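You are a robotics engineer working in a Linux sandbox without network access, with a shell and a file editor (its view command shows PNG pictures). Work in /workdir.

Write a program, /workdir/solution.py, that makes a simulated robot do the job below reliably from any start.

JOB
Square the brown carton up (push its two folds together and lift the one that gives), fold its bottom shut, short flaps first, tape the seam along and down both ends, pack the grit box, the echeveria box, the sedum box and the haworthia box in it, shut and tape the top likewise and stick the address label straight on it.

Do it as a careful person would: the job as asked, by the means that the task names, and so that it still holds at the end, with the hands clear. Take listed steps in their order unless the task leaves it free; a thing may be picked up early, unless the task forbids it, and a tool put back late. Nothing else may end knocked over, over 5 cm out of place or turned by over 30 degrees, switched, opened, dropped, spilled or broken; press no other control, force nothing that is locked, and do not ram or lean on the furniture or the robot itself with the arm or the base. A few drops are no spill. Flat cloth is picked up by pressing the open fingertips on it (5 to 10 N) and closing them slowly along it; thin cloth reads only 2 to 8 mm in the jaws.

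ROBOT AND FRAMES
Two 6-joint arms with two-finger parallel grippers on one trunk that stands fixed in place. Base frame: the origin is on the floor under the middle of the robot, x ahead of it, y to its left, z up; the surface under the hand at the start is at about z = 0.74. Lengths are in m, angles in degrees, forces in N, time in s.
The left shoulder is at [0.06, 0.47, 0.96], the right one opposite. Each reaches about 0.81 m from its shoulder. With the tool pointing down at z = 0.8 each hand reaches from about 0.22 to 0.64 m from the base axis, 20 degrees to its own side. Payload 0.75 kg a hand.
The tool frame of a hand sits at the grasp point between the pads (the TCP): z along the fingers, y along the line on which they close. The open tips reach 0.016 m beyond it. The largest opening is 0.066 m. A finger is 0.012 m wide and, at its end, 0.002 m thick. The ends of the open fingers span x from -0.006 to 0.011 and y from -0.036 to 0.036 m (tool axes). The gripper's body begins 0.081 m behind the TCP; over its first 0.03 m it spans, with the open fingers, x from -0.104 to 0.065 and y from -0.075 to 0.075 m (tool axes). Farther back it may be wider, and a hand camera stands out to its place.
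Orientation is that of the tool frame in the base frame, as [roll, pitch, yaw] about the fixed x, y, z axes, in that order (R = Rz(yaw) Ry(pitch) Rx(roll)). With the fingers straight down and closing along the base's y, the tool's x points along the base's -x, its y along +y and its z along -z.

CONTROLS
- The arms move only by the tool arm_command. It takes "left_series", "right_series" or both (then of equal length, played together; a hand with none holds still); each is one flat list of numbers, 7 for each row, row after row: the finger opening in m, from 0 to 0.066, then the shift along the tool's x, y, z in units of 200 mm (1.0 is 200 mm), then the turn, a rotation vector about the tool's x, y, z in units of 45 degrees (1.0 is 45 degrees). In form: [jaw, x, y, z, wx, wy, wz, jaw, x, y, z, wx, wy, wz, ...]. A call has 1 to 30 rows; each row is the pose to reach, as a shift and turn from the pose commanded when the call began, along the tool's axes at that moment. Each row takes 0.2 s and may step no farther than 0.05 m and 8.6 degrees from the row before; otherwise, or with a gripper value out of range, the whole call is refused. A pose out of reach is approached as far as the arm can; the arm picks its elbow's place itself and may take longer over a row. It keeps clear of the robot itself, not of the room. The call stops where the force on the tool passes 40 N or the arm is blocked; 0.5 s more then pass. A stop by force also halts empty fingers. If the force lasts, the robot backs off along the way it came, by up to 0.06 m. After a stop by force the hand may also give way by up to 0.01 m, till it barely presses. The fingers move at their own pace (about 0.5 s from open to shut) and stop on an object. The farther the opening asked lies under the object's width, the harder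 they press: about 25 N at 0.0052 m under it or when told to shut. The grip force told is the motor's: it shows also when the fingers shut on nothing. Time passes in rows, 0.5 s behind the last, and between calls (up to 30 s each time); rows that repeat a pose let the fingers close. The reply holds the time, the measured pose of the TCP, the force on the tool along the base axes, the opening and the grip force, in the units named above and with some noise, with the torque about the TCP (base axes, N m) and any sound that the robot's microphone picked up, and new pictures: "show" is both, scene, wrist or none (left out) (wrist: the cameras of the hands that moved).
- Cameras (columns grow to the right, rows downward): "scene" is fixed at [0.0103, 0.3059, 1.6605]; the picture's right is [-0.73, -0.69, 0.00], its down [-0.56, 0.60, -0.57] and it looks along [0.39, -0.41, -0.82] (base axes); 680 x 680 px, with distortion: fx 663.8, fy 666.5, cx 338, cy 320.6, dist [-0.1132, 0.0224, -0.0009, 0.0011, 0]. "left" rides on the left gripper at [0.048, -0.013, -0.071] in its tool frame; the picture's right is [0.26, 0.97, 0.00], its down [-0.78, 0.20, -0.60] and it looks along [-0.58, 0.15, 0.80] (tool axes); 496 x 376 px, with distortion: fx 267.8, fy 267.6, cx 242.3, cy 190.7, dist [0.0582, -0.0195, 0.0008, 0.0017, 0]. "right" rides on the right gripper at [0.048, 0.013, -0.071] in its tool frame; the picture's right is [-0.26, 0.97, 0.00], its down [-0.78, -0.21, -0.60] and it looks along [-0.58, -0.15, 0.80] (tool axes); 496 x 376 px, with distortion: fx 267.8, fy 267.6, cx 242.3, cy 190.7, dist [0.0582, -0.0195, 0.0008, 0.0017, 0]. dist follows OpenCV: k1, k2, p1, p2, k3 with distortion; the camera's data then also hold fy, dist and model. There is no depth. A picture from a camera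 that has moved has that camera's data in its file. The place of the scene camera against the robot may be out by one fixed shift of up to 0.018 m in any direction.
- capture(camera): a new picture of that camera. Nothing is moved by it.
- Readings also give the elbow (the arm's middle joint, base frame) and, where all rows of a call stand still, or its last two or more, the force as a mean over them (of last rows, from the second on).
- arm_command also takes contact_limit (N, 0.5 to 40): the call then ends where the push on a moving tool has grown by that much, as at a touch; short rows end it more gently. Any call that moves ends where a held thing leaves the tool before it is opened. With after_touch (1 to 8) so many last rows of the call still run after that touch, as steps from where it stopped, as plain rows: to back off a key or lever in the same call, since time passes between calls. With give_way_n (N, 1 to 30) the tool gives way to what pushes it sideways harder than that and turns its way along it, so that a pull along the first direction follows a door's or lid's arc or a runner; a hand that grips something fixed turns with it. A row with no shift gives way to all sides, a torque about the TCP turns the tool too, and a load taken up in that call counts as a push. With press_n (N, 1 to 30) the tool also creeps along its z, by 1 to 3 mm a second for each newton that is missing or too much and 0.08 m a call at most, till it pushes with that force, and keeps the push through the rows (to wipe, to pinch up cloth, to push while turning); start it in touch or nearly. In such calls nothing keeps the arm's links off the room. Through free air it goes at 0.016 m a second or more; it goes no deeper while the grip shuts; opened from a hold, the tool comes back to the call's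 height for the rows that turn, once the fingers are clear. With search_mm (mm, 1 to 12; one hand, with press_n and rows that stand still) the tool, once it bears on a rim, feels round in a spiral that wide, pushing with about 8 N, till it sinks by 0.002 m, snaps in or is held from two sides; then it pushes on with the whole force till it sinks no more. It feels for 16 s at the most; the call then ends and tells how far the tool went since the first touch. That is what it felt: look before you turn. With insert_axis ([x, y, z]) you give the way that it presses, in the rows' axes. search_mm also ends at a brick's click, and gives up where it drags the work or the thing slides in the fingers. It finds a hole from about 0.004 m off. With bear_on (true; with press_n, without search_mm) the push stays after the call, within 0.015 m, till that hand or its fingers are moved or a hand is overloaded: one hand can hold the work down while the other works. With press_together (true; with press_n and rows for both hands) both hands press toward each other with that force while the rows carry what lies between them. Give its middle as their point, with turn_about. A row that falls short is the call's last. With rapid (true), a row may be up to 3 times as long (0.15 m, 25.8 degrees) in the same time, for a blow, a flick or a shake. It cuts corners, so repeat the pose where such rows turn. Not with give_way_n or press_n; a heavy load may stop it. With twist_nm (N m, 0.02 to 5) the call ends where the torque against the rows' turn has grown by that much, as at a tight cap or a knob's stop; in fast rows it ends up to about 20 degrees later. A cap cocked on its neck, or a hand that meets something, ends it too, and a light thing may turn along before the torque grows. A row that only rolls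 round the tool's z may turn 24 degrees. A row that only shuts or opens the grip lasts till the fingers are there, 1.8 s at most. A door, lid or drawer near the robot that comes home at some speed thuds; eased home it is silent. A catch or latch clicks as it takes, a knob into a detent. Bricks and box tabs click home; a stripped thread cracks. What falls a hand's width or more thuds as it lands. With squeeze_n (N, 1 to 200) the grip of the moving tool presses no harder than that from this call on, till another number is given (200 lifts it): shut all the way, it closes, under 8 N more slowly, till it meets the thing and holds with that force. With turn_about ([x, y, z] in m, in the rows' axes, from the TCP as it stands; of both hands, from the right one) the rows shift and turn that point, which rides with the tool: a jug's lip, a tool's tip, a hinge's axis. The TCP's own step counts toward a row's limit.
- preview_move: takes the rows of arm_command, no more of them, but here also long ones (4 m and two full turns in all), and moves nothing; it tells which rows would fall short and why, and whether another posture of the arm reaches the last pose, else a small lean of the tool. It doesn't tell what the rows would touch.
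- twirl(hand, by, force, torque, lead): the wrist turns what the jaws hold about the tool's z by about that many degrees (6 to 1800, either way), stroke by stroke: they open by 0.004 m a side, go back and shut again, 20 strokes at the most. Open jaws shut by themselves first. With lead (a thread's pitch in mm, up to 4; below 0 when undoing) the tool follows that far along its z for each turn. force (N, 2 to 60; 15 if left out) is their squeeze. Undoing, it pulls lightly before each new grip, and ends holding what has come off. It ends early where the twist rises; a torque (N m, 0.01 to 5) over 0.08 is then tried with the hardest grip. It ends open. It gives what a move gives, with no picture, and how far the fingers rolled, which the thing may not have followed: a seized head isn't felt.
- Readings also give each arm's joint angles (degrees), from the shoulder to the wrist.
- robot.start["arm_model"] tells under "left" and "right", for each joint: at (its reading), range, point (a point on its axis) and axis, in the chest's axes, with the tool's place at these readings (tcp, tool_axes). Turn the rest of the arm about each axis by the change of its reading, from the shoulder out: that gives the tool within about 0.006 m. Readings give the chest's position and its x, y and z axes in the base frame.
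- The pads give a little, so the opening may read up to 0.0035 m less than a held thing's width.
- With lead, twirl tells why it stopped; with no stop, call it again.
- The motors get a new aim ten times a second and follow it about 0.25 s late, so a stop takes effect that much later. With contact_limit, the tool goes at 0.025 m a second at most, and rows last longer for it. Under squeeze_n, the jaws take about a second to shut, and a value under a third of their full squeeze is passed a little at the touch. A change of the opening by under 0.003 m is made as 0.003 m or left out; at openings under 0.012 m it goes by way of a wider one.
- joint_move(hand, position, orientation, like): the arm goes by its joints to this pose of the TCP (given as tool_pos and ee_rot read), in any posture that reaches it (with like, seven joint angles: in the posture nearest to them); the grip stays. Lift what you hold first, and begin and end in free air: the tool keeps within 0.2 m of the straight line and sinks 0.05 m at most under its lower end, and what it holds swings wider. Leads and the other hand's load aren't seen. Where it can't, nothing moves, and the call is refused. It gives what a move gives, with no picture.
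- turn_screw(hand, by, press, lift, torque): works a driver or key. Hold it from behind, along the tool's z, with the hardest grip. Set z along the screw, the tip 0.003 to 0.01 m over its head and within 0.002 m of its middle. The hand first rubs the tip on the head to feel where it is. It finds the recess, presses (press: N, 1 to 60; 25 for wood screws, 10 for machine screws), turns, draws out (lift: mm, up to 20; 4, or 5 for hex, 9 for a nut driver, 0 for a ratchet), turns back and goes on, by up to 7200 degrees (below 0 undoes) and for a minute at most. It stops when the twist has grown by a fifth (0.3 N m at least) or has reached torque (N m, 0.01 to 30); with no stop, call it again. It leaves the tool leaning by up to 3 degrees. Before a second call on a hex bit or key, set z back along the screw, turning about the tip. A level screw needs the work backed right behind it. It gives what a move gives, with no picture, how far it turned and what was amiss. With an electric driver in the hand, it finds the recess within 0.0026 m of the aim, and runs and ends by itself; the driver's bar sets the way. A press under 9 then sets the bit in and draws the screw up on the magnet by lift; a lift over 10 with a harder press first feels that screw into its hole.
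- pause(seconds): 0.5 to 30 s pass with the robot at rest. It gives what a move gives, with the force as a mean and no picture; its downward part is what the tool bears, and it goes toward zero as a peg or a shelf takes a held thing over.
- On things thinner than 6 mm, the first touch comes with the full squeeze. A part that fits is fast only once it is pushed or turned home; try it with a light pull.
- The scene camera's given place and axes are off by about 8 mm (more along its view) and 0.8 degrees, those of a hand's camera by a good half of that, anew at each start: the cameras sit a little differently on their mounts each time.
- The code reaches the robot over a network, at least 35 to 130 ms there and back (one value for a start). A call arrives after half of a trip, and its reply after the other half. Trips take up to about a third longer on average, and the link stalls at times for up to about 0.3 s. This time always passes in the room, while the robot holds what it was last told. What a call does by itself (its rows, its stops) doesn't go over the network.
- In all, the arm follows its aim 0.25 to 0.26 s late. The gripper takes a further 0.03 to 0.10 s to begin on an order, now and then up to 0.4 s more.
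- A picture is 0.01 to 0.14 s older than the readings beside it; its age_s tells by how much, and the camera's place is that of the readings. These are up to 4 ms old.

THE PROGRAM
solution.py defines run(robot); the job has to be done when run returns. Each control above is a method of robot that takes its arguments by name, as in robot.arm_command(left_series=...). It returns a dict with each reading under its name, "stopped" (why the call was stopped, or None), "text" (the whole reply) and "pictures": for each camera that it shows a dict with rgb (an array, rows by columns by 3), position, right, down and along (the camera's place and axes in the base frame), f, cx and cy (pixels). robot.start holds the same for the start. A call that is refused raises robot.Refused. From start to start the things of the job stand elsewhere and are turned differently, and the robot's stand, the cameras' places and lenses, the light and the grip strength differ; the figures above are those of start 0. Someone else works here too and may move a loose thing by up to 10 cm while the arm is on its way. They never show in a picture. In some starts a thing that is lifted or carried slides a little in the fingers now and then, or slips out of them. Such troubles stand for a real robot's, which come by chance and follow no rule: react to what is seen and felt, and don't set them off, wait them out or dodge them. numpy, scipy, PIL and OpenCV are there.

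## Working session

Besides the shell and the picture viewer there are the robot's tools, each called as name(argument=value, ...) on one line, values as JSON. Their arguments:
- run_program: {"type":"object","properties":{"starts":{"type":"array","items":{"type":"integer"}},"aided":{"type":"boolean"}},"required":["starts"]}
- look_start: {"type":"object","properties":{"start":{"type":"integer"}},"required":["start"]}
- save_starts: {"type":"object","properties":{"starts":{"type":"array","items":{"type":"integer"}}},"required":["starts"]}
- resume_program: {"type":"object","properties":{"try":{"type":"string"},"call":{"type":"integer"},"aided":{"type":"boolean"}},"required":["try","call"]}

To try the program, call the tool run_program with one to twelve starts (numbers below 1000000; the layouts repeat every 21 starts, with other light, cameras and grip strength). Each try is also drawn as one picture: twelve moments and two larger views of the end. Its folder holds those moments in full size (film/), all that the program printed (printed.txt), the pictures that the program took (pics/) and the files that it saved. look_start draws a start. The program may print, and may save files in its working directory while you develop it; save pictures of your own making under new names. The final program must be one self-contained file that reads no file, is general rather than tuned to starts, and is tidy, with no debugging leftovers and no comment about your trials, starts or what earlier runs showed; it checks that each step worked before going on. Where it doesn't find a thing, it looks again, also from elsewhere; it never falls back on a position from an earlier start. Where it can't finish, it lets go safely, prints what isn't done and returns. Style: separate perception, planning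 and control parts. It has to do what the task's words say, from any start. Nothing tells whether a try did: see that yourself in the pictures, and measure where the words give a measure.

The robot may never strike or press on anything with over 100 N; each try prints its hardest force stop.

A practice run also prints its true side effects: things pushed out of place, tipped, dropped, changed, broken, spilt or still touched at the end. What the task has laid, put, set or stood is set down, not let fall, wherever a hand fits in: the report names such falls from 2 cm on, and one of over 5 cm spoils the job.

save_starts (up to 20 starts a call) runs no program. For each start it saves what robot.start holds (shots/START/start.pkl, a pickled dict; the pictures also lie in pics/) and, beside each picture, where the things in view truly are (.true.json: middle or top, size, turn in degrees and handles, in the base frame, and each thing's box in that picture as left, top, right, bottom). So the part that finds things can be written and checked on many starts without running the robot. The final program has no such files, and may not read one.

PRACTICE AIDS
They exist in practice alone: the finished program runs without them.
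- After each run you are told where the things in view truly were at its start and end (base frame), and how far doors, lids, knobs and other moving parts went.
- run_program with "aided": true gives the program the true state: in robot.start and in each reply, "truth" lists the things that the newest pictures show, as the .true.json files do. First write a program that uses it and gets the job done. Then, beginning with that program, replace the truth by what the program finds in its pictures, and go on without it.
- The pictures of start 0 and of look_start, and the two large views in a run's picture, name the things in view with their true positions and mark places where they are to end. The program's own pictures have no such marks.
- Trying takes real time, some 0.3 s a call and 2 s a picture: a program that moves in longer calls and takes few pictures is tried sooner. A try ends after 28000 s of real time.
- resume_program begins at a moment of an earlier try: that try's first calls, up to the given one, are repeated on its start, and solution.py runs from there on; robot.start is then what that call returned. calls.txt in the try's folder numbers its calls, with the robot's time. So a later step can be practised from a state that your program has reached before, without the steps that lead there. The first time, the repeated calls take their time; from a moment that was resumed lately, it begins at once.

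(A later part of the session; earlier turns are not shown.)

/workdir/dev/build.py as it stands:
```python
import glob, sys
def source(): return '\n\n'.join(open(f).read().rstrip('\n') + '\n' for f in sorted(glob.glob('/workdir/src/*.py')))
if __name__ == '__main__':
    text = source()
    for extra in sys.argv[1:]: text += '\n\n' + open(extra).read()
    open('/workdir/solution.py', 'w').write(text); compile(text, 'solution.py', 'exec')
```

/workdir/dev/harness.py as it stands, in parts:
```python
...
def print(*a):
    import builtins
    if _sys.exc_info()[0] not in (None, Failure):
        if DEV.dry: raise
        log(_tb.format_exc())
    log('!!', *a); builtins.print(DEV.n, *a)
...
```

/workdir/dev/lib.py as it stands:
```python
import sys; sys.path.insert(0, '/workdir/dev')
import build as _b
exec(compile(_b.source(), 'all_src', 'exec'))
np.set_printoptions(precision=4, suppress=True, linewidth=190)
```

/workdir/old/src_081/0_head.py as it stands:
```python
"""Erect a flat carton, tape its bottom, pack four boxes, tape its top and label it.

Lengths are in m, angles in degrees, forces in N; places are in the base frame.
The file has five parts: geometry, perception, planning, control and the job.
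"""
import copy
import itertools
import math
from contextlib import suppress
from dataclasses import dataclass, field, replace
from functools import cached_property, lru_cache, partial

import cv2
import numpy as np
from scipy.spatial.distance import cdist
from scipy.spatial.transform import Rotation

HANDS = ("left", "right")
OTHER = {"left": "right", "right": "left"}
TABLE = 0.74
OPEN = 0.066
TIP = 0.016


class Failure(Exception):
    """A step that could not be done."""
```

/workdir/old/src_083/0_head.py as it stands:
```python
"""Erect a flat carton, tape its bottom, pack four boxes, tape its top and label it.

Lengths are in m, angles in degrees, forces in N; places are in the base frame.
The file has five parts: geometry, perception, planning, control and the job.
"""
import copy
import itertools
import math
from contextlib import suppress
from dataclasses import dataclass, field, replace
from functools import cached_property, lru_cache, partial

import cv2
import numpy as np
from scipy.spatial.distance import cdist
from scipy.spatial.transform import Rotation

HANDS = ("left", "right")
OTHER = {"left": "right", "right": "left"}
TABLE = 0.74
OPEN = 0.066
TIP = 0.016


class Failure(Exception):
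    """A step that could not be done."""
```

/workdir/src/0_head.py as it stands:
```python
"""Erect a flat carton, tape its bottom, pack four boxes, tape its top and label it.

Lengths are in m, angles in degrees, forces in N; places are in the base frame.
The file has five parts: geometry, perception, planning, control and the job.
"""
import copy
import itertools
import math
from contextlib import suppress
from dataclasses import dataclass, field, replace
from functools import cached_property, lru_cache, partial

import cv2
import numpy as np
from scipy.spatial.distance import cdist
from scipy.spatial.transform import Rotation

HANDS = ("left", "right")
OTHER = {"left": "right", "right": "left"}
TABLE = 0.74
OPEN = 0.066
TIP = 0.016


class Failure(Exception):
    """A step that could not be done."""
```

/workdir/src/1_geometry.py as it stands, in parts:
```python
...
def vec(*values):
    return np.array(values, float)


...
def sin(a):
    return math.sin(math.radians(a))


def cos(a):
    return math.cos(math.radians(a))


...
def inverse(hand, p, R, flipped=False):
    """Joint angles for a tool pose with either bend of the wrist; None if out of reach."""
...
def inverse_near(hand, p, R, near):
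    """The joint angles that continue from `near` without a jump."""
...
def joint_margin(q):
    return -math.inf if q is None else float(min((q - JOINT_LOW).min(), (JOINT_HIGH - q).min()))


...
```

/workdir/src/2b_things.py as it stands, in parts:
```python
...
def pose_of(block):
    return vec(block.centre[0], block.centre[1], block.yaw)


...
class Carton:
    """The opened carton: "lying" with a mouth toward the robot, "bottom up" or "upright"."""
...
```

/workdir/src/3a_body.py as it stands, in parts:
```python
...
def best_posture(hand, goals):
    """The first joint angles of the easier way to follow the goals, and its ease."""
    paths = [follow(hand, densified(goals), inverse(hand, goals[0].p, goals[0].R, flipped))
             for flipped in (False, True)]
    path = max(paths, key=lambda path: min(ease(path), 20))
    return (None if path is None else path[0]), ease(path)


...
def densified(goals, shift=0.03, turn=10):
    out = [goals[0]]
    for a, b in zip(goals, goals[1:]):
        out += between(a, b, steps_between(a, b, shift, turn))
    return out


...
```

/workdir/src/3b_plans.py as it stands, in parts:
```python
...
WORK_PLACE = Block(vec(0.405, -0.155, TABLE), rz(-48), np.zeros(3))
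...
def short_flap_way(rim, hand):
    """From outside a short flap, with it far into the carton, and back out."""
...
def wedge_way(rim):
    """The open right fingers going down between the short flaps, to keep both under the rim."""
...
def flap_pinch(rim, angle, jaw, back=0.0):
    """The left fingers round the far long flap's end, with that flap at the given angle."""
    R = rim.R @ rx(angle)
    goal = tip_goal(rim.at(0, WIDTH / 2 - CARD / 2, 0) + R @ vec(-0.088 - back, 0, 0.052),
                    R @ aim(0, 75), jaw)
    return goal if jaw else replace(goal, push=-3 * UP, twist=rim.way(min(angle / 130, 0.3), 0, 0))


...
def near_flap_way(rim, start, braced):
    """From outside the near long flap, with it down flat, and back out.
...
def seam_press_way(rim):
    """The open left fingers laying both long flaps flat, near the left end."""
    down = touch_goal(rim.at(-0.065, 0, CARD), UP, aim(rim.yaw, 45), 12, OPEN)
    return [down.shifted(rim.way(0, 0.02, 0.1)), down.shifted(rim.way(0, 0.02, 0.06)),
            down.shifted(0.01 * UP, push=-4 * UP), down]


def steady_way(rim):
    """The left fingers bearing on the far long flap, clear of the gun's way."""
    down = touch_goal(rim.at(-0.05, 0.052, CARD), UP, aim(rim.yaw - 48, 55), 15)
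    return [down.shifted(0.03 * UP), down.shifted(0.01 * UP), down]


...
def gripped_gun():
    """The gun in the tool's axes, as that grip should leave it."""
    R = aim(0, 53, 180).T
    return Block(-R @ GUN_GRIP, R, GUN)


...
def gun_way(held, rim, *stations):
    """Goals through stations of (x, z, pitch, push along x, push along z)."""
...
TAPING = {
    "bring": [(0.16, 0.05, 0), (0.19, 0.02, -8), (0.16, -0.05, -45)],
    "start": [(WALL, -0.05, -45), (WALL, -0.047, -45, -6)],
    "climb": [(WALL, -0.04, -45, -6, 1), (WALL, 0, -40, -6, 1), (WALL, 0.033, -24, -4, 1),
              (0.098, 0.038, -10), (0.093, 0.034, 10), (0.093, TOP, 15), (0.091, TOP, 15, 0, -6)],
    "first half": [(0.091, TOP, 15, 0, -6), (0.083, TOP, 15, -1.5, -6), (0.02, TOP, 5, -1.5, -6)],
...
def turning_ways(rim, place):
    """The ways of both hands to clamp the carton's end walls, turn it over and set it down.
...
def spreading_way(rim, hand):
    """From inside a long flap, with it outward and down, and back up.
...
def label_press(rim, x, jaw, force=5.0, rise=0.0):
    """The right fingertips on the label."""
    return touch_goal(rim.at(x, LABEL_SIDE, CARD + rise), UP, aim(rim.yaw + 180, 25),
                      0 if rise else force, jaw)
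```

```bash
cd /workdir && sed -n 1,40p src/3b_plans.py && sed -n 168,452p src/3b_plans.py
```

```text
# ----------------------------------------------------------------------------
# Planning: the hands' ways through each step
# ----------------------------------------------------------------------------

SURVEY = {
    "left": [(50, 40, 60, -20, 110, 45), (50, 35, 65, -25, 45, 90), (50, 30, 85, -75, 25, 30),
             (70, -5, 115, -55, 65, -45), (75, 25, 95, -70, 90, -115), (35, 25, 65, -15, 95, -95),
             (-15, -20, 150, -110, -70, -155), (50, -15, 140, 0, 20, 90),
             (55, 35, 70, 140, -45, 95)],
    "right": [(65, 35, 55, -10, 90, 0), (60, 45, 55, -60, 85, 30), (35, 45, 65, 70, 60, 50),
              (60, 40, 55, 120, -75, 50), (25, -10, 145, 145, 20, -20), (-20, 15, 95, 75, 75, 0),
              (20, 5, 105, -15, 25, 5), (65, 0, 125, -125, 20, -70), (40, 40, 55, -145, -55, 140)]}
OVERVIEWS = [("right", 0.46, -0.22, 20, 60, 0.38), ("right", 0.5, -0.48, 45, 55, 0.36),
             ("right", 0.46, -0.55, -10, 65, 0.35), ("left", 0.46, -0.1, -45, 50, 0.42),
             ("left", 0.5, 0.14, -25, 65, 0.36), ("left", 0.38, 0.28, -15, 70, 0.36)]
PARKED = {"left": vec(-5, -20, 105, 0, 85, -5), "right": vec(-5, -20, 105, 0, 85, -5)}
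WORK_PLACE = Block(vec(0.405, -0.155, TABLE), rz(-48), np.zeros(3))
WORK_AREA = [Block(WORK_PLACE.centre, WORK_PLACE.R, vec(0.25, 0.22, 0.2)),
             Block(vec(0.29, -0.01, TABLE), np.eye(3), vec(0.12, 0.12, 0.2))]
GUN_CENTRE, GUN_WEIGHT, GUN_GIVE = vec(0.03, 0, 0), 3.8, 6.3
SPREAD_FLAPS = (0, -25, 0, -40)
END = {"left": -1, "right": 1}


def viewpoint(target, azimuth, dip, distance, off=46):
    """A pose that shows the target to the hand's camera, `off` the line of the fingers."""
    R = aim(azimuth, 90 - off - dip)
    return Goal(target - distance * aim(azimuth, 90 - dip)[:, 2] - R @ vec(0.048, 0, -0.071),
                R, OPEN)


def best_viewpoint(hand, target, aside, room):
    """A pose from which the hand sees the target against the table; None if there is none."""
    toward = heading(target - SHOULDER[hand])
    goals = (viewpoint(target, toward + SIDE[hand] * (aside + turn), dip, distance, 24)
             for turn in (0, 20, -25) for dip in (55, 45, 65, 35) for distance in (0.42, 0.35))
    return next((goal for goal in goals if merit(hand, [goal], room) >= 1), None)


def easiest(hand, ways):


def lifting_leg(base, jaw, angles, most=15):
    lift = [fold_lifter(base, angle, most) for angle in angles]
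    return dict(speed=0.025, right=lift, left=[fold_stop(base, norm(goal.push[:2]), jaw, angle)
                                               for goal, angle in zip(lift, angles)])


def leaving_stop(stop, base):
    return [stop.shifted(base.way(-back, 0, rise))
            for back, rise in ((0.012, 0.002), (0.02, 0.015), (0.1, 0.12))]


def overbending_ways(base):
    """The right fingers leaning the carton far past square, since its creases spring back,
    and their way off it."""
    bend = [fold_lifter(base, angle) for angle in np.linspace(100, 140, 7)]
    off = fold_lifter(base, 85).shifted(0.01 * UP)
    return bend, [goal.shifted(0) for goal in bend[-2::-1]] + [off, off.shifted(base.way(0.04, 0, 0.05))]


def standing_ways(rim, place):
    """The ways into the lying carton's near mouth, and on to stand it with that mouth up."""
    tube = Block(rim.at(0, 0, -HEIGHT / 2), rim.R, vec(LENGTH + 0.005, WIDTH + 0.006, FLAT[1]))
    turn = wrap(place.yaw - tube.yaw)

    def pinch(tube, roll, jaw, back=0.0, tilt=0):
        return tip_goal(tube.at(0, WIDTH / 2, HEIGHT / 2 - 0.017 + back),
                        tube.R @ rx(-tilt) @ aim(0, 0, roll), jaw)

    def on_the_way(t, lift):
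        moved = Block(tube.centre + (place.centre - tube.centre) * t,
                      rz(turn * t) @ tube.R @ rx(-90 * t), tube.size)
        moved.centre[2] += TABLE + lift - moved.corners()[:, 2].min()
        return moved

    def ways(roll):
        return ([pinch(tube, roll, 0.05, 0.105, 25).shifted(0.08 * UP),
                 pinch(tube, roll, 0.05, 0.105, 25), pinch(tube, roll, 0.05, 0.05, 15),
                 pinch(tube, roll, 0.03, 0.02), pinch(tube, roll, 0.03)],
                [pinch(on_the_way(t, 0.015), roll, 0.0) for t in np.linspace(0, 1, 13)]
                + [pinch(on_the_way(1, 0), roll, 0.0)])

    enter, carry = max(map(ways, (0, 180)), key=lambda w: best_posture("right", w[0] + w[1])[1])
    down = carry[-1]
    leave = [Goal(down.p + UP * rise, turned(place.R[:, 1] * lean) @ down.R, 0.03)
             for rise, lean in ((0.02, 0), (0.105, 15))]
    return enter, carry, leave


def short_flap_way(rim, hand):
    """From outside a short flap, with it far into the carton, and back out."""
    end = END[hand]

    def at(angle, roll, away=0.0):
        reach = np.interp(angle, (0, 80), (0.062, 0.04))
        normal = rim.way(end * cos(angle), 0, sin(angle))
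        point = rim.at(end * (0.1065 - reach * sin(angle)), 0, reach * cos(angle))
        return touch_goal(point + normal * (CARD + away), normal,
                          aim(rim.yaw + 90 + 90 * end, np.interp(angle, (45, 110), (35, 18)), roll),
                          0 if away else np.interp(angle, (0, 45), (0, 6)))

    def way(roll):
        return ([at(0, roll, 0.025).shifted(rim.way(0.04 * end, 0, 0.04)), at(0, roll, 0.025)]
                + [at(angle, roll) for angle in np.linspace(0, 135, 10)]
                + [at(75, roll, 0.01), at(60, roll, 0.02),
                   at(60, roll, 0.02).shifted(rim.way(0.06 * end, 0, 0.05))])

    return easiest(hand, map(way, (90, -90)))


def wedge_way(rim):
    """The open right fingers going down between the short flaps, to keep both under the rim."""
    def way(twist):
        down = touch_goal(rim.at(0, -0.032, -0.018), UP, aim(rim.yaw - 90 + twist, 0), 0, OPEN)
        return [down.shifted(0.115 * UP), down.shifted(0.04 * UP), down]

    return easiest("right", map(way, (-20, 20)))


def flap_pinch(rim, angle, jaw, back=0.0):
    """The left fingers round the far long flap's end, with that flap at the given angle."""
    R = rim.R @ rx(angle)
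    goal = tip_goal(rim.at(0, WIDTH / 2 - CARD / 2, 0) + R @ vec(-0.088 - back, 0, 0.052),
                    R @ aim(0, 75), jaw)
    return goal if jaw else replace(goal, push=-3 * UP, twist=rim.way(min(angle / 130, 0.3), 0, 0))


def against(pinch, pusher):
    """The pinch, bracing the carton against the other hand's level push."""
    force = -pusher.push * vec(1, 1, 0)
    return replace(pinch, push=pinch.push + force,
                   twist=pinch.twist + np.cross(pusher.tip - pinch.tip, force) * UP)


def near_flap_way(rim, start, braced):
    """From outside the near long flap, with it down flat, and back out.
    Where the left hand braces the carton, the push begins on that side."""
    def at(angle, roll, away=0.0):
        reach = np.interp(angle, (-40, 0, 90), (0.055, 0.062, 0.05))
        normal = rim.way(0, -cos(angle), sin(angle))
        point = rim.at(np.interp(angle, (45, 80), (-0.035 if braced else 0.035, 0.035)),
                       reach * sin(angle) - WIDTH / 2 + CARD, reach * cos(angle))
        return touch_goal(point + normal * (CARD + away), normal, aim(rim.yaw + 90, 25, roll),
                          0 if away else np.interp(angle - start, (0, 25), (0, 5)))

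    outside = at(start, 90).shifted(rim.way(0, -0.04, 0))
    return ([outside.shifted(0.07 * UP), outside]
            + [at(angle, 90) for angle in np.linspace(start, 90, 2 + int((90 - start) / 12))]
            + [at(90, 90).shifted(rim.way(0.02, -0.03, 0.06))])


def seam_press_way(rim):
    """The open left fingers laying both long flaps flat, near the left end."""
    down = touch_goal(rim.at(-0.065, 0, CARD), UP, aim(rim.yaw, 45), 12, OPEN)
    return [down.shifted(rim.way(0, 0.02, 0.1)), down.shifted(rim.way(0, 0.02, 0.06)),
            down.shifted(0.01 * UP, push=-4 * UP), down]


def steady_way(rim):
    """The left fingers bearing on the far long flap, clear of the gun's way."""
    down = touch_goal(rim.at(-0.05, 0.052, CARD), UP, aim(rim.yaw - 48, 55), 15)
    return [down.shifted(0.03 * UP), down.shifted(0.01 * UP), down]


def gun_grip(gun):
    return Goal(gun.at(*GUN_GRIP), aim(gun.yaw, 48, 180), 0.045)


def gripped_gun():
    """The gun in the tool's axes, as that grip should leave it."""
    R = aim(0, 53, 180).T
    return Block(-R @ GUN_GRIP, R, GUN)


def gun_lift(grip):
    """The way from a grip on the lying gun up over it.
    The grip is turned a little where the wrist could not take it."""
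    def posture(turn, rise=0.0):
        q = inverse("right", grip.p + rise * UP, rz(turn) @ grip.R)
        if q is None:
            raise Failure("the tape gun is out of reach")
        return q

    turn = max((0, 3, -3, 6, -6), key=lambda turn: min(joint_margin(posture(turn)), 8,
                                                       posture(turn, 0.015)[4]))
    low, raised = posture(turn), posture(turn, 0.015)
    return joint_way("right", [low, raised, raised - 10 * SHOULDER_LIFT], grip.jaw)


def gun_goal(held, rim, x, z, pitch, push=(0, 0)):
    """The goal that puts the held gun's roller at x and z from the rim's middle. A positive
    pitch leans the handle to the left end. The gun rocks in the fingers as on a spring."""
    axes = rim.R @ ry(-pitch) @ frame(vec(0, -1, 0), vec(1, 0, 0))
    push = rim.way(push[0], 0, push[1])
    torque = -(np.cross(GUN_CENTRE - GUN_GRIP, GUN_WEIGHT * axes[2])
               + np.cross(ROLLER - GUN_GRIP, push @ axes))
    rocked = held.R @ rz(GUN_GIVE * torque[2])
    R = axes @ rocked.T
    return Goal(rim.at(x, 0, z) - R @ (held.at(*GUN_GRIP) + rocked @ (ROLLER - GUN_GRIP)), R, 0.0, push)


def gun_way(held, rim, *stations):
    """Goals through stations of (x, z, pitch, push along x, push along z)."""
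    stations = np.array([station + (0,) * (5 - len(station)) for station in stations], float)
    rows = [stations[0]]
    for a, b in zip(stations, stations[1:]):
        rows += list(np.linspace(a, b, 2 + int(abs(b[2] - a[2]) / 7))[1:])
    return [gun_goal(held, rim, *row[:3], row[3:]) for row in rows]


WALL, TOP = 0.1255, 0.0155
TAPING = {
    "bring": [(0.16, 0.05, 0), (0.19, 0.02, -8), (0.16, -0.05, -45)],
    "start": [(WALL, -0.05, -45), (WALL, -0.047, -45, -6)],
    "climb": [(WALL, -0.04, -45, -6, 1), (WALL, 0, -40, -6, 1), (WALL, 0.033, -24, -4, 1),
              (0.098, 0.038, -10), (0.093, 0.034, 10), (0.093, TOP, 15), (0.091, TOP, 15, 0, -6)],
    "first half": [(0.091, TOP, 15, 0, -6), (0.083, TOP, 15, -1.5, -6), (0.02, TOP, 5, -1.5, -6)],
    "second half": [(0.02, TOP, 5, -1.5, -6), (-0.095, TOP, 45, -1.5, -6), (-0.14, TOP, 55, -1.5, -4),
                    (-0.141, -0.01, 58), (-WALL, -0.017, 58), (-WALL, -0.021, 58, 6)],
    "descend": [(-WALL, -0.017, 58, 7), (-WALL, -0.052, 58, 8, -1), (-WALL, -0.052, 58, 8)],
    "cut": [(-WALL, -0.052, 58, 6), (-WALL, -0.052, 40, 4), (-WALL - 0.003, -0.05, 30, 4)],
    "cut deeper": [(-WALL - 0.003, -0.05, 30, 4), (-WALL - 0.008, -0.052, 18, 5)],
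    "leave": [(-0.16, -0.04, 30), (-0.165, 0.05, 30), (-0.15, 0.11, 30), (-0.05, 0.09, 10)]}


def shifting_way(hand, pose, place, room):
    """The shut fingers on an end wall, sliding the carton to its place against the other hand."""
    def way(twist, lean, roll):
        def at(pose, away=0.0):
            carton = standing_at(pose, vec(LENGTH, WIDTH, HEIGHT))
            return touch_goal(carton.at(END[hand] * (LENGTH / 2 + CARD + away), 0, 0.005),
                              carton.way(END[hand], 0, 0),
                              aim(carton.yaw + 90 + 90 * END[hand] + twist, lean, roll), 0 if away else 6)

        return [at(pose, 0.03).shifted(0.05 * UP), at(pose, 0.012), at(pose), at(place),
                at(place, 0.012), at(place, 0.03).shifted(0.05 * UP)]

    return max((way(*how) for how in itertools.product((0, -30, 30), (55, 45), (0, 180))),
               key=lambda way: merit(hand, way, room))


def end_viewpoint(rim, room):
    """A pose from which the right hand sees the right end wall; None if there is none."""
    goals = (viewpoint(rim.at(LENGTH / 2, 0, -0.03), rim.yaw + turn, dip, distance, 24)
             for dip in (40, 52) for turn in (145, 130) for distance in (0.3, 0.24))
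    return next((goal for goal in goals if merit("right", [goal], room) >= 1), None)


def turning_ways(rim, place):
    """The ways of both hands to clamp the carton's end walls, turn it over and set it down.
    The open left fingers roll it and the shut right ones are its pivot. The left ones hold
    only while they are nearly square to the wall, so it is first slid to where the wrist has room."""
    start, home = rim.at(0, 0, -0.06), place.at(0, 0, 0.063)
    aside, high, low = (place.at(0.065, 0, z) for z in (start[2] - TABLE, 0.18, 0.063))

    def clamp(centre, yaw, roll, lean, away=0.0):
        along = rz(yaw)[:, 0]
        reach, force = LENGTH / 2 + CARD + away, 0 if away else 9
        return (touch_goal(centre - reach * along, -along,
                           rz(yaw) @ ry(lean) @ rx(roll) @ aim(0, 90), force, OPEN),
                touch_goal(centre + reach * along, along, aim(yaw + 150, 55), force))

    steps = {"near": [clamp(start + 0.04 * UP, rim.yaw, -180, 45, 0.025),
                      clamp(start, rim.yaw, -180, 40, 0.008)],
             "clamp": [clamp(start, rim.yaw, -180, 40)],
             "lift": [clamp(aside, place.yaw, -180, 30), clamp(aside, place.yaw, -180, 11),
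                      clamp(high, place.yaw, -180, 0)],
             "roll": [clamp(high, place.yaw, roll, 0) for roll in range(-165, 1, 15)],
             "lower": [clamp(low + rise * UP, place.yaw, 0, lean)
                       for rise, lean in ((0.06, 6), (0.012, 11))],
             "down": [clamp(low - 0.002 * UP, place.yaw, 0, 11)],
             "slide": [clamp(centre - 0.002 * UP, place.yaw, 0, 35) for centre in (low, home)],
             "leave": [clamp(home, place.yaw, 0, 35, 0.008),
                       clamp(home + 0.06 * UP, place.yaw, 0, 40, 0.025)]}
    return {name: dict(zip(HANDS, map(list, zip(*pairs)))) for name, pairs in steps.items()}


def spreading_way(rim, hand):
    """From inside a long flap, with it outward and down, and back up.
    The leaning fingers meet the two flaps opposite each other, so that the carton does not turn."""
    side, most, x = (1, 45, 0.016) if hand == "left" else (-1, 72, -0.002)
    R = aim(rim.yaw + 5, 45, 30) if hand == "left" else aim(rim.yaw + 180, 20, -90)

    def at(angle, away=0.0):
        normal = rim.way(0, -side * cos(angle), sin(angle))
        reach = np.interp(angle, (0, 60), (0.062, 0.052))
        point = rim.at(x, side * (WIDTH / 2 + reach * sin(angle)), reach * cos(angle))
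        return touch_goal(point + normal * (CARD / 2 + away), normal, R,
                          0 if away else np.interp(angle, (0, 24), (0, 6)))

    return ([at(0, 0.016).shifted(0.05 * UP), at(0, 0.016)]
            + [at(angle) for angle in np.linspace(0, most, 7)]
            + [at(0.4 * most, 0.01), at(0.4 * most, 0.01).shifted(0.06 * UP)])


LABEL_SIDE, LABEL_BITE = 0.035, 0.013


def label_ways(label, rim, roll, twist):
    """The left hand's ways to pinch the label's free end, peel it off, and lay it on a flap.
    The fingers come at that end askew by the twist."""
    R = aim(twist, 76, roll)

    def at_feeder(back, rise, jaw):
        return tip_goal(label.at(0, LABEL_BITE - 0.05 - back, rise), label.R @ rz(90) @ R, jaw)

    def at_carton(back, rise, dip, jaw=0.0):
        return tip_goal(rim.at(LABEL_BITE - 0.05 - back, LABEL_SIDE, CARD + rise),
                        rim.R @ ry(dip - 14) @ R, jaw)

    return {"enter": [at_feeder(0.05, 0.03, 0.035), at_feeder(0.03, 0.002, 0.035),
                      at_feeder(0, 0.001, 0.035)],
            "peel": [at_feeder(0.004, 0.015, 0.0), at_feeder(0.025, 0.045, 0.0),
                     at_feeder(0.07, 0.11, 0.0)],
            "bring": [at_carton(0, 0.085, 8)],
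            "lay": [at_carton(-0.002, 0.035, 8), at_carton(0, 0.007, 22)],
            "leave": [at_carton(0, 0.008, 24, 0.008), at_carton(0.03, 0.012, 24, 0.008),
                      at_carton(0.07, 0.06, 24, 0.008)]}


def label_press(rim, x, jaw, force=5.0, rise=0.0):
    """The right fingertips on the label."""
    return touch_goal(rim.at(x, LABEL_SIDE, CARD + rise), UP, aim(rim.yaw + 180, 25),
                      0 if rise else force, jaw)
```

```bash
cd /workdir && grep -n "class Carton" -A62 src/2b_things.py | head -90; grep -n "def is_near" -A5 src/*.py; sed -n 1,297p src/4_control.py
```

```text
54:class Carton:
55-    """The opened carton: "lying" with a mouth toward the robot, "bottom up" or "upright"."""
56-    stance: str
57-    pose: np.ndarray                    # x, y and yaw of its middle
58-    skew: float = 0.0                   # how far its end walls are from square
59-    flaps: tuple = (0, 0, 0, 0)         # how far each flap round the mouth leans in
60-    least: tuple = (-3, -60, -3, -60)   # how little it can, as it is creased
61-    taped: bool = False                 # whether the gun has been run over these flaps
62-
63-    @property
64-    def depth(self):
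65-        return HEIGHT + (0.001 if self.stance == "upright" else FLAP)
66-
67-    @cached_property
68-    def rim(self):
69-        """The middle of the mouth, with x along the long walls and z out of the mouth."""
70-        x, y, yaw = self.pose
71-        if self.stance != "lying":
72-            return Block(vec(x, y, TABLE + self.depth), rz(yaw), np.zeros(3))
73-        R = rz(yaw) @ rx(90)
74-        middle = vec(x, y, TABLE + 0.003 + WIDTH / 2 * cos(self.skew))
75-        return Block(middle + R[:, 2] * HEIGHT / 2, R, np.zeros(3))
76-
77-    def with_flaps(self, angles):
78-        return replace(self, flaps=tuple(angles.get(side, self.flaps[side]) for side in range(4)))
79-
80-    def plates(self):
81-        """The walls, the flaps round the mouth, and the floor if there is one."""
82-        walls, flaps = [], []
83-        if self.stance == "upright":
84-            walls.append(standing_at(self.pose, vec(LENGTH, WIDTH, 2 * CARD)))
85-        for side, lean in enumerate(self.flaps):
86-            short = side in (RIGHT, LEFT)
87-            axes = self.rim.R @ rz(90 * side + self.skew * short)
88-            out = self.rim.R @ rz(90 * side + self.skew * (not short))[:, 0]
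89-            hinge = self.rim.centre + out * (LENGTH if short else WIDTH) / 2
90-            span = WIDTH if short else LENGTH
91-            walls.append(Block(hinge - axes[:, 2] * self.depth / 2, axes,
92-                               vec(CARD, span + CARD, self.depth)))
93-            axes = axes @ ry(-lean)
94-            flaps.append(Block(hinge + axes[:, 2] * FLAP / 2, axes, vec(CARD, span - CARD, FLAP)))
95-        return walls + flaps
src/2b_things.py:38:def is_near(a, b, shift, turn):
src/2b_things.py-39-    return norm(a[:2] - b[:2]) < shift and abs(wrap(a[2] - b[2])) < turn
src/2b_things.py-40-
src/2b_things.py-41-
src/2b_things.py-42-def feeder_of(label):
src/2b_things.py-43-    return standing_at((*label.at(0, 0.0335, 0)[:2], label.yaw), FEEDER)
# ----------------------------------------------------------------------------
# Control
# ----------------------------------------------------------------------------

STIFFNESS = np.radians(vec(80, 215, 215, 55, 105, 26))
FRICTION_LAG = vec(0.2, 0.52, 0.35, 0.12, 0.11, 0.2)
SAG = vec(0, 0.17, 0.13, 0.7, 0.45, 0.9)
ROW_TIME = 0.2


def joint_torques(hand, q, force, point):
    axes, points = joint_axes(hand, q)
    return (axes * np.cross(point - points, force)).sum(1)


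def gravity_torques(hand, q):
    _, R, elbow, wrist = forward(hand, q)
    links = ((7.8, 0.3 * SHOULDER[hand] + 0.7 * elbow, 2), (7.2, 0.4 * elbow + 0.6 * wrist, 4),
             (7.8, wrist + R @ vec(-0.012, 0, 0.085), 6))
    return sum(joint_torques(hand, q, -weight * UP, centre) * (np.arange(6) < joints)
               for weight, centre, joints in links)


@dataclass
class Load:
    """What a hand holds, in the tool's axes."""
    weight: float = 0.0
    centre: np.ndarray = field(default_factory=lambda: np.zeros(3))
    point: np.ndarray = field(default_factory=lambda: vec(0, 0, TIP))      # where it pushes
    outline: np.ndarray = field(default_factory=lambda: np.zeros((0, 3)))


@dataclass
class ArmState:
    goal: Goal          # where the tool truly is to be
    q: np.ndarray       # the true joint angles for that
    sent: Goal          # the pose that the robot was last told
    drift: np.ndarray   # which way each joint last moved, from -1 to 1


class Arms:
    """Moves the arms to true poses, making up for offsets, sag, friction and softness."""

    def __init__(self, robot, calibration):
        self.robot, self.calibration = robot, calibration
        self.reading = dict(robot.start)
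        self.load = {hand: Load() for hand in HANDS}
        self.settled = True
        self.heard = ""
        self.trail = []         # the goals that each hand has had since it was last in free air
        self.state = {}
        for hand in HANDS:
            self.state[hand] = ArmState(None, None, self.read_pose(hand, OPEN), np.zeros(6))
            self.rest_here(hand)

    def call(self, name, **arguments):
        reply = getattr(self.robot, name)(**arguments)
        self.reading.update(reply)
        self.heard += reply.get("heard") or ""
        self.settled = name in ("pause", "capture")
        return reply

    def read_joints(self, hand):
        return np.delete(np.array(self.reading[hand + "_joint angles"], float), 2)

    def read_pose(self, hand, jaw=None):
        R = Rotation.from_euler("xyz", self.reading[hand + "_ee_rot"], degrees=True).as_matrix()
        return Goal(np.array(self.reading[hand + "_tool_pos"], float), R, jaw)

    def joints(self, hand):
        return self.read_joints(hand) + self.calibration.offsets(hand)

    def pose(self, hand):
        """Where the tool truly is."""
        return Goal(*forward(hand, self.joints(hand))[:2], self.state[hand].sent.jaw)

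    def goal(self, hand):
        return self.state[hand].goal

    def opening(self, hand):
        return self.reading[hand + "_grip_width"]

    def force(self, hand):
        return np.array(self.reading[hand + "_force"], float)

    def rest_here(self, hand):
        self.state[hand].goal, self.state[hand].q = self.pose(hand), self.joints(hand)

    def view(self, name):
        """A new picture, placed by the calibration and with the arms marked in it."""
        if not self.settled:
            self.pause(0.5)
        picture = self.call("capture", camera=name)["pictures"][name]
        view = View(name, picture, None if name == "scene" else self.read_joints(name))
        self.calibration.place(view)
        hide_robot(view, {h: self.joints(h) for h in HANDS}, {h: self.opening(h) for h in HANDS})
        return view

    def pause(self, seconds):
        self.call("pause", seconds=seconds)

    def order(self, hand, q, goal, drift):
        """The joint angles to ask for, so that the joints come to q."""
        tcp, R = forward(hand, q)[:2]
        load = self.load[hand]
        torque = (joint_torques(hand, q, goal.push, tcp + R @ load.point)
                  + joint_axes(hand, q)[0] @ goal.twist
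                  + joint_torques(hand, q, load.weight * UP, tcp + R @ load.centre))
        return (q - self.calibration.offsets(hand) - SAG * gravity_torques(hand, q)
                + FRICTION_LAG * drift + torque / STIFFNESS)

    def swing(self, hand, q):
        """Go to these joint angles through free air; False if the arm has not come to them."""
        state = self.state[hand]
        drift = np.clip(state.drift + (q - state.q) / FRICTION_LAG, -1, 1)
        goal = Goal(*forward(hand, q)[:2], state.sent.jaw)
        asked = self.order(hand, q, goal, drift)
        p, R = forward(hand, asked)[:2]
        try:
            reply = self.call("joint_move", hand=hand, position=p.tolist(),
                              orientation=Rotation.from_matrix(R).as_euler("xyz", True).tolist(),
                              like=np.insert(asked, 2, 0).tolist())
        except self.robot.Refused:
            return False
        self.state[hand] = ArmState(goal, q, Goal(p, R, goal.jaw), drift)
        if reply["stopped"]:
            self.halted(hand)
            raise Failure(f"the {hand} arm was stopped on its way: {reply['stopped']}")
        if np.abs(self.joints(hand) - q).max() > 8:
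            self.rest_here(hand)
            return False
        return True

    def halted(self, hand):
        self.state[hand].sent = self.read_pose(hand, self.state[hand].sent.jaw)
        self.rest_here(hand)

    def spheres(self, hand, q=None):
        return body_spheres(hand, self.state[hand].q if q is None else q, self.opening(hand),
                            self.load[hand].outline)

    def travel(self, hand, q, blocks):
        """Go to these joint angles, round the blocks and the other arm."""
        room = Room(blocks, self.spheres(OTHER[hand]))
        for stride in (0.6, 0.4, 0.25, 0.15):
            start = self.state[hand].q
            legs = find_way(start, q, lambda q: room.gap(*self.spheres(hand, q)))
            if legs is None:
                break
            if all(self.swing(hand, stop) for a, b in zip([start] + legs, legs)
                   for stop in stops_between(a, b, stride)):
                self.end_trail(hand)
                return
        raise Failure(f"the {hand} arm finds no free way")

    def glide(self, hand, goal, blocks):
        """Go smoothly to a goal, round the blocks and the other arm, with the wrist bent one way."""
        room, start = Room(blocks, self.spheres(OTHER[hand])), self.state[hand].q
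        end = inverse(hand, goal.p, goal.R, start[4] < 0)

        def gap(q):
            bend = q[4] * np.sign(start[4])
            return min(room.gap(*self.spheres(hand, q)), bend / 500)

        legs = None if end is None else find_way(start, end, gap, 0.035)
        if legs is None:
            raise Failure(f"the {hand} arm finds no free way")
        self.move(**{hand: joint_way(hand, [start] + legs, goal.jaw)})
        self.end_trail(hand)

    def end_trail(self, hand):
        self.trail = [{h: goal for h, goal in row.items() if h != hand}
                      for row in self.trail if set(row) != {hand}]

    def leave_by(self, hand, shift):
        """Have the hand back out by this shift, and not the way it came."""
        self.end_trail(hand)
        self.trail.append({hand: self.goal(hand).shifted(shift)})

    def retrace(self):
        """Lead the hands back the way they came, as far as they can follow it.
        A stop leaves their last orders unknown, so there they are given a pose outright."""
        trail = self.trail[::-1]
        for hands, rows in itertools.groupby(trail, key=tuple):
            ways = zip(*(row.values() for row in rows))
            with suppress(Failure):
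                self.move(**dict(zip(hands, map(list, ways))), speed=0.1)
        self.trail = []
        for hand in set().union(*trail):
            self.swing(hand, self.state[hand].q)

    def move(self, speed=0.15, spin=35, hold=1, options=None, **ways):
        """Lead the hands through their goals, together."""
        ways = {hand: way if isinstance(way, list) else [way] for hand, way in ways.items()}
        goals = {hand: [self.goal(hand)] for hand in ways}
        for k in range(max(map(len, ways.values()))):
            legs = {hand: (goals[hand][-1], way[min(k, len(way) - 1)])
                    for hand, way in ways.items()}
            count = max(steps_between(a, b, speed * ROW_TIME, spin * ROW_TIME)
                        for a, b in legs.values())
            for hand, (a, b) in legs.items():
                goals[hand] += between(a, b if b.jaw is not None else replace(b, jaw=a.jaw), count)
        states = {hand: self.states_for(hand, way[1:] + way[-1:] * hold)
                  for hand, way in goals.items()}
        rows = self.rows_for(states)
        size = math.ceil(len(rows) / math.ceil(len(rows) / 30))
        for k in range(0, len(rows), size):
            self.play(rows[k:k + size], options or {})

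    def states_for(self, hand, goals):
        states = [self.state[hand]]
        for goal in goals:
            last = states[-1]
            q = inverse_near(hand, goal.p, goal.R, last.q)
            if joint_margin(q) < -4:
                raise Failure(f"the {hand} arm cannot reach {np.round(goal.p, 3)}")
            drift = np.clip(last.drift + (q - last.q) / FRICTION_LAG, -1, 1)
            asked = np.clip(self.order(hand, q, goal, drift), JOINT_LOW + 1, JOINT_HIGH - 1)
            states.append(ArmState(goal, q, Goal(*forward(hand, asked)[:2], goal.jaw), drift))
        return states

    @staticmethod
    def rows_for(states):
        """One state of each moving arm a row; steps that are too long are divided."""
        rows = []
        for k in range(1, len(next(iter(states.values())))):
            count = max(steps_between(s[k - 1].sent, s[k].sent, 0.047, 8.2)
                        for s in states.values())
            parts = {hand: between(s[k - 1].sent, s[k].sent, count) for hand, s in states.items()}
            rows += [{hand: replace(states[hand][k], sent=parts[hand][i]) for hand in states}
                     for i in range(count)]
        return rows

    def play(self, rows, options):
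        arguments = dict(options)
        for hand in rows[0]:
            start = self.state[hand].sent
            arguments[hand + "_series"] = [
                float(value) for sent in (row[hand].sent for row in rows)
                for value in (sent.jaw, *((sent.p - start.p) @ start.R / 0.2),
                              *(turn_of(start.R.T @ sent.R) / 45))]
        try:
            reply = self.call("arm_command", **arguments)
        except self.robot.Refused as refusal:
            raise Failure(f"a move was refused: {refusal}") from refusal
        stop = reply["stopped"] or next((key for key in reply if "out of reach" in key), None)
        goals = [{hand: state.goal for hand, state in row.items()} for row in [self.state] + rows]
        goals[0] = {hand: goals[0][hand] for hand in rows[0]}
        self.state.update(rows[-1])
        if stop:
            misses = [sum(norm(goal.p - self.pose(hand).p) for hand, goal in row.items()) for row in goals]
            self.trail += goals[:1 + np.argmin(misses)]
            for hand in rows[0]:
                self.halted(hand)
                if "left the tool" in stop and hand + " hand" in stop:
                    self.load[hand] = Load()
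                    self.leave_by(hand, 0.03 * UP - 0.04 * self.goal(hand).R[:, 2])
            raise Failure(f"a move was stopped: {stop}")
        self.trail += goals[:-1]

    def perform(self, legs):
        for leg in legs:
            self.move(**leg)

    def give(self, hand, direction):
        """How far the fingertips yield for each newton along a direction."""
        state = self.state[hand]
        levers = joint_torques(hand, state.q, direction, state.goal.tip)
        return math.radians(levers @ (levers / STIFFNESS))

    def lag(self, hand):
        """How far the point that pushes is behind its goal."""
        goal, pose = self.goal(hand), self.pose(hand)
        return goal.p - pose.p + (goal.R - pose.R) @ self.load[hand].point

    def lead(self, most, speed=0.05, **ways):
        """Go from goal to goal, pushing harder or less hard, by up to `most`, as the lag shows."""
        extra = dict.fromkeys(ways, 0.0)
        for goals in zip(*ways.values()):
            pushing = {hand: unit(goal.push) for hand, goal in zip(ways, goals) if goal.push.any()}
            self.move(speed, hold=0, **{
                hand: replace(goal, push=goal.push + extra[hand] * pushing.get(hand, 0))
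                for hand, goal in zip(ways, goals)})
            for hand, along in pushing.items():
                more = 0.7 * (self.lag(hand) @ along) / self.give(hand, along)
                extra[hand] = np.clip(extra[hand] + np.clip(more, -2, 3), -3, most)

    def lower(self, hand, goal, steps=4):
        """Sink to the goal in short steps, but not on past a touch."""
        for step in between(self.goal(hand), goal, steps):
            if self.force(hand)[2] < 12 and self.lag(hand)[2] > -0.012:
                self.move(**{hand: step}, speed=0.02)

    def grip(self, hand, jaw, squeeze=200, rows=3):
        self.move(**{hand: replace(self.goal(hand), jaw=jaw)}, hold=rows,
                  options={"squeeze_n": squeeze})
        return self.opening(hand)
```

```bash
cd /workdir && cat > tmp/sweep.py <<'E'
from lib import *
import sys
R=float(sys.argv[1]); T=float(sys.argv[2])
held=gripped_gun()
def ways(c):
    rim=c.rim; out={}
    for h in HANDS:
        out['short '+h]=(h,short_flap_way(rim,h))
    for start in (0,-25,-45):
        enter=[flap_pinch(rim,start,0.05,b) for b in (0.07,0)]
        fold=[flap_pinch(rim,a,0.0) for a in np.linspace(start,39,5)]+[flap_pinch(rim,a,0.0) for a in (52,65)]
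        if c.stance=='upright' or start==0: out['far %d'%start]=('left',enter+fold)
    out['wedge']=('right',wedge_way(rim))
    for start in (0,-45):
        if c.stance=='upright' or start==0: out['near %d'%start]=('right',near_flap_way(rim,start,True))
    out['press']=('left',seam_press_way(rim)+steady_way(rim))
    g=[]
    for k in ('bring','start','climb','first half','second half','descend','cut','cut deeper','leave'):
        g+=gun_way(held,rim,*TAPING[k])
    out['tape']=('right',g)
    if c.stance=='upright':
        for h in HANDS: out['spread '+h]=(h,spreading_way(rim,h))
        out['lpress']=('right',[label_press(rim,0.03,0.03,rise=0.06),label_press(rim,-0.04,0.03)])
    else:
        w=turning_ways(rim,WORK_PLACE)
        for h in HANDS: out['turn '+h]=(h,[g for x in w.values() for g in x[h]])
    return out
for stance in ('bottom up','upright'):
    res={}
    for a in range(0,360,45):
        for t in (-T,0,T):
            p=pose_of(WORK_PLACE)+vec(R*cos(a),R*sin(a),t)
            for k,(h,w) in ways(Carton(stance,p)).items():
                res.setdefault(k,[]).append((best_posture(h,w)[1],a,t))
    c0={k:best_posture(h,w)[1] for k,(h,w) in ways(Carton(stance,pose_of(WORK_PLACE))).items()}
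    for k,v in res.items():
        bad=[(round(e) if e>-999 else 'x',a,t) for e,a,t in v if e<-5]
        print(stance,k,'centre %.0f'%c0[k],'min %.0f'%min(e for e,_,_ in v),bad)
E
time ./py tmp/sweep.py 0.022 8
```

```text
bottom up short left centre 7 min -inf [('x', 0, -8.0), ('x', 0, 0), ('x', 0, 8.0), ('x', 225, 0), ('x', 225, 8.0), ('x', 270, -8.0), ('x', 270, 0), ('x', 270, 8.0), ('x', 315, -8.0), ('x', 315, 0), ('x', 315, 8.0)]
bottom up short right centre 2 min -inf [('x', 0, 0), ('x', 0, 8.0), ('x', 45, 0), ('x', 45, 8.0), ('x', 90, 8.0), ('x', 135, 8.0), ('x', 180, 8.0), ('x', 225, 8.0), ('x', 270, 8.0), ('x', 315, 0), ('x', 315, 8.0)]
bottom up far 0 centre 21 min 15 []
bottom up wedge centre 11 min 10 []
bottom up near 0 centre 31 min 30 []
bottom up press centre 17 min 9 []
bottom up tape centre 12 min -inf [('x', 0, -8.0), ('x', 0, 8.0), ('x', 45, -8.0), ('x', 45, 0), ('x', 45, 8.0), ('x', 90, -8.0), ('x', 90, 0), ('x', 90, 8.0), ('x', 135, -8.0), (-7, 135, 0), ('x', 180, -8.0), ('x', 225, -8.0), ('x', 270, -8.0), ('x', 270, 8.0), ('x', 315, -8.0), ('x', 315, 8.0)]
bottom up turn left centre 9 min -1 []
bottom up turn right centre 15 min 15 []
upright short left centre 7 min -inf [('x', 270, 0), ('x', 270, 8.0), ('x', 315, 0), ('x', 315, 8.0)]
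upright short right centre 15 min -inf [('x', 0, 8.0), ('x', 45, 8.0), ('x', 90, 8.0), ('x', 315, 8.0)]
upright far 0 centre 18 min 13 []
upright far -25 centre 18 min 13 []
upright far -45 centre 18 min 13 []
upright wedge centre 11 min 10 []
upright near 0 centre 18 min 16 []
upright near -45 centre 18 min 16 []
upright press centre 7 min 1 []
upright tape centre 14 min -inf [('x', 0, 8.0), ('x', 45, -8.0), ('x', 45, 8.0), ('x', 90, -8.0), ('x', 135, -8.0), (-8, 270, 8.0), ('x', 315, 8.0)]
upright spread left centre 11 min -inf [('x', 0, -8.0), ('x', 0, 0), ('x', 0, 8.0), ('x', 270, -8.0), ('x', 270, 0), ('x', 270, 8.0), ('x', 315, -8.0), ('x', 315, 0), ('x', 315, 8.0)]
upright spread right centre 10 min 9 []
upright lpress centre 28 min 21 []
real	0m3.973s
user	0m4.041s
sys	0m0.067s
```

```bash
cd /workdir && grep -n "def inverse" -A34 src/1_geometry.py | head -90; grep -n "def aim" -A8 src/1_geometry.py;  grep -n "def touch_goal" -A14 src/*.py; grep -n "JOINT_LOW" src/1_geometry.py src/0_head.py
```

```text
102:def inverse(hand, p, R, flipped=False):
103-    """Joint angles for a tool pose with either bend of the wrist; None if out of reach."""
104-    side = SIDE[hand]
105-    w = p - R[:, 2] * HAND - SHOULDER[hand]
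106-    c = (w @ w - UPPER_ARM ** 2 - FOREARM ** 2) / (2 * UPPER_ARM * FOREARM)
107-    if c > 1:
108-        return None
109-    bend = math.acos(max(c, -1))
110-    lift = (math.atan2(math.hypot(w[0], w[1]), w[2])
111-            - math.atan2(FOREARM * math.sin(bend), UPPER_ARM + FOREARM * math.cos(bend)))
112-    yaw, q2, q3 = heading(w), math.degrees(lift) - ARM_BEND, math.degrees(bend) + ARM_BEND
113-    M = (rz(yaw) @ ry(q2 + q3)).T @ R
114-    q4, q6 = heading(M[:, 2]), heading((-M[2, 0], M[2, 1]))
115-    q5 = math.degrees(math.acos(min(1, max(-1, M[2, 2]))))
116-    if flipped:
117-        q4, q5, q6 = wrap(q4 + 180), -q5, wrap(q6 + 180)
118-    return vec(side * yaw, q2, q3, side * q4, q5, side * q6)
119-
120-
121:def inverse_near(hand, p, R, near):
122-    """The joint angles that continue from `near` without a jump."""
123-    q = inverse(hand, p, R)
124-    if q is None:
125-        return None
126-    other = q * vec(1, 1, 1, 1, -1, 1) + vec(0, 0, 0, 180, 0, 180)
127-    return min((near + wrap(k - near) for k in (q, other)), key=lambda k: np.abs(k - near).sum())
128-
129-
130-def joint_margin(q):
131-    return -math.inf if q is None else float(min((q - JOINT_LOW).min(), (JOINT_HIGH - q).min()))
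132-
133-
134-@dataclass
135-class Block:
136-    """A box in space: its middle, its axes and its three edge lengths."""
137-    centre: np.ndarray
138-    R: np.ndarray
139-    size: np.ndarray
140-
141-    @property
142-    def yaw(self):
143-        return heading(self.R[:, 0])
144-
145-    def at(self, *local):
146-        return self.centre + self.R @ vec(*local)
147-
148-    def way(self, *local):
149-        return self.R @ vec(*local)
150-
151-    def corners(self):
152-        signs = np.array(list(itertools.product((-0.5, 0.5), repeat=3)))
153-        return self.centre + (signs * self.size) @ self.R.T
154-
155-    def lattice(self, spacing=0.03):
61:def aim(yaw, lean, roll=0):
62-    """Tool pointing down, its tip leaned toward the azimuth `yaw`, rolled about itself."""
63-    return rz(yaw) @ ry(180 - lean) @ rz(roll)
64-
65-
66-def frame(z, y):
67-    """Axes with the given z, and y as near to the given y as can be."""
68-    z = unit(z)
69-    y = unit(y - z * np.dot(y, z))
src/1_geometry.py:189:def touch_goal(point, normal, R, force=0.0, jaw=0.0):
src/1_geometry.py-190-    """The goal where the fingertips bear on a face at `point`, against its normal."""
src/1_geometry.py-191-    across = R.T @ normal
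src/1_geometry.py-192-    corner = vec(0.0025 - 0.006 * np.clip(4 * across[0], -1, 1),
src/1_geometry.py-193-                 0 if jaw else -0.002 * np.clip(4 * across[1], -1, 1), TIP)
src/1_geometry.py-194-    return Goal(point - R @ corner, R, jaw, -force * normal)
src/1_geometry.py:76:JOINT_LOW = vec(-175, -104, 16, -175, -105, -175)
src/1_geometry.py:131:    return -math.inf if q is None else float(min((q - JOINT_LOW).min(), (JOINT_HIGH - q).min()))
```

```bash
cd /workdir && cat > tmp/sweep2.py <<'E'
from lib import *
held=gripped_gun()
def detail(h,w):
    for fl in (False,True):
        d=densified(w); q=inverse(h,d[0].p,d[0].R,fl); 
        qs=[q]
        for g in d[1:]:
            if qs[-1] is None: break
            qs.append(inverse_near(h,g.p,g.R,qs[-1]))
        ok=[q for q in qs if q is not None]
        print('   flipped',fl,len(ok),'of',len(d), 'margin',np.round([joint_margin(q) for q in ok]).astype(int).tolist())
        if ok: print('      first',np.round(ok[0]),'last',np.round(ok[-1]))
for st,p in (('upright',vec(.416,-.148,-44)),('upright',vec(.42,-.14,-41)),('bottom up',vec(.405,-.155,-48))):
    rim=Carton(st,p).rim
    for h in HANDS:
        w=short_flap_way(rim,h); print(st,p,h,best_posture(h,w)[1]); detail(h,w)
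E
./py tmp/sweep2.py
```

```text
upright [  0.416  -0.148 -44.   ] left 6.760729306132326
   flipped False 19 of 19 margin [43, 44, 42, 38, 35, 32, 29, 25, 22, 17, 13, 12, 13, 18, 23, 29, 34, 39, 43]
      first [ 71.  19.  93. -24.  39. 132.] last [ 68.  27.  80. -17.  46. 123.]
   flipped True 19 of 19 margin [19, 19, 19, 17, 16, 15, 15, 10, 7, 4, 2, 2, 2, 4, 7, 10, 11, 12, 12]
      first [ 71.  19.  93. 156. -39. -48.] last [ 68.  27.  80. 163. -46. -57.]
upright [  0.416  -0.148 -44.   ] right 4.210335839719363
   flipped False 19 of 19 margin [9, 19, 22, 26, 26, 26, 26, 25, 24, 23, 21, 21, 22, 23, 24, 25, 24, 24, 23]
      first [ 11.  57.  25.  32. 116. 155.] last [ 15.  45.  48.  27. 103. 152.]
   flipped True 19 of 19 margin [-11, -2, 5, 8, 11, 14, 16, 20, 20, 17, 14, 13, 13, 17, 20, 17, 13, 8, 2]
      first [  11.   57.   25. -148. -116.  -25.] last [  15.   45.   48. -153. -103.  -28.]
upright [  0.42  -0.14 -41.  ] left 7.880735170761078
   flipped False 19 of 19 margin [38, 39, 39, 38, 35, 32, 30, 26, 22, 18, 14, 13, 14, 19, 23, 29, 34, 39, 43]
      first [ 72.  19.  93. -27.  41. 137.] last [ 69.  27.  80. -19.  47. 128.]
   flipped True 19 of 19 margin [22, 22, 22, 19, 18, 17, 17, 12, 8, 6, 3, 3, 3, 5, 8, 12, 13, 14, 14]
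      first [ 72.  19.  93. 153. -41. -43.] last [ 69.  27.  80. 161. -47. -52.]
upright [  0.42  -0.14 -41.  ] right -inf
   flipped False 0 of 19 margin []
   flipped True 0 of 19 margin []
bottom up [  0.405  -0.155 -48.   ] left 6.664482025553411
   flipped False 19 of 19 margin [56, 52, 47, 43, 39, 37, 34, 30, 25, 20, 12, 12, 16, 22, 26, 32, 38, 42, 47]
      first [ 70.  14.  86. -17.  49. 119.] last [ 68.  23.  71. -12.  57. 114.]
   flipped True 19 of 19 margin [12, 11, 11, 10, 9, 9, 8, 6, 4, 2, 0, 0, 0, 2, 4, 6, 6, 7, 7]
      first [ 70.  14.  86. 163. -49. -61.] last [ 68.  23.  71. 168. -57. -66.]
bottom up [  0.405  -0.155 -48.   ] right 2.223122228292752
   flipped False 19 of 19 margin [7, 15, 21, 20, 19, 20, 20, 19, 18, 17, 16, 16, 16, 17, 18, 19, 18, 18, 17]
      first [  9.  47.  31.  33. 119. 160.] last [ 14.  37.  49.  29. 108. 158.]
   flipped True 19 of 19 margin [-14, -6, 1, 4, 6, 9, 12, 15, 19, 17, 14, 13, 13, 17, 17, 12, 7, 2, -3]
      first [   9.   47.   31. -147. -119.  -20.] last [  14.   37.   49. -151. -108.  -22.]
```

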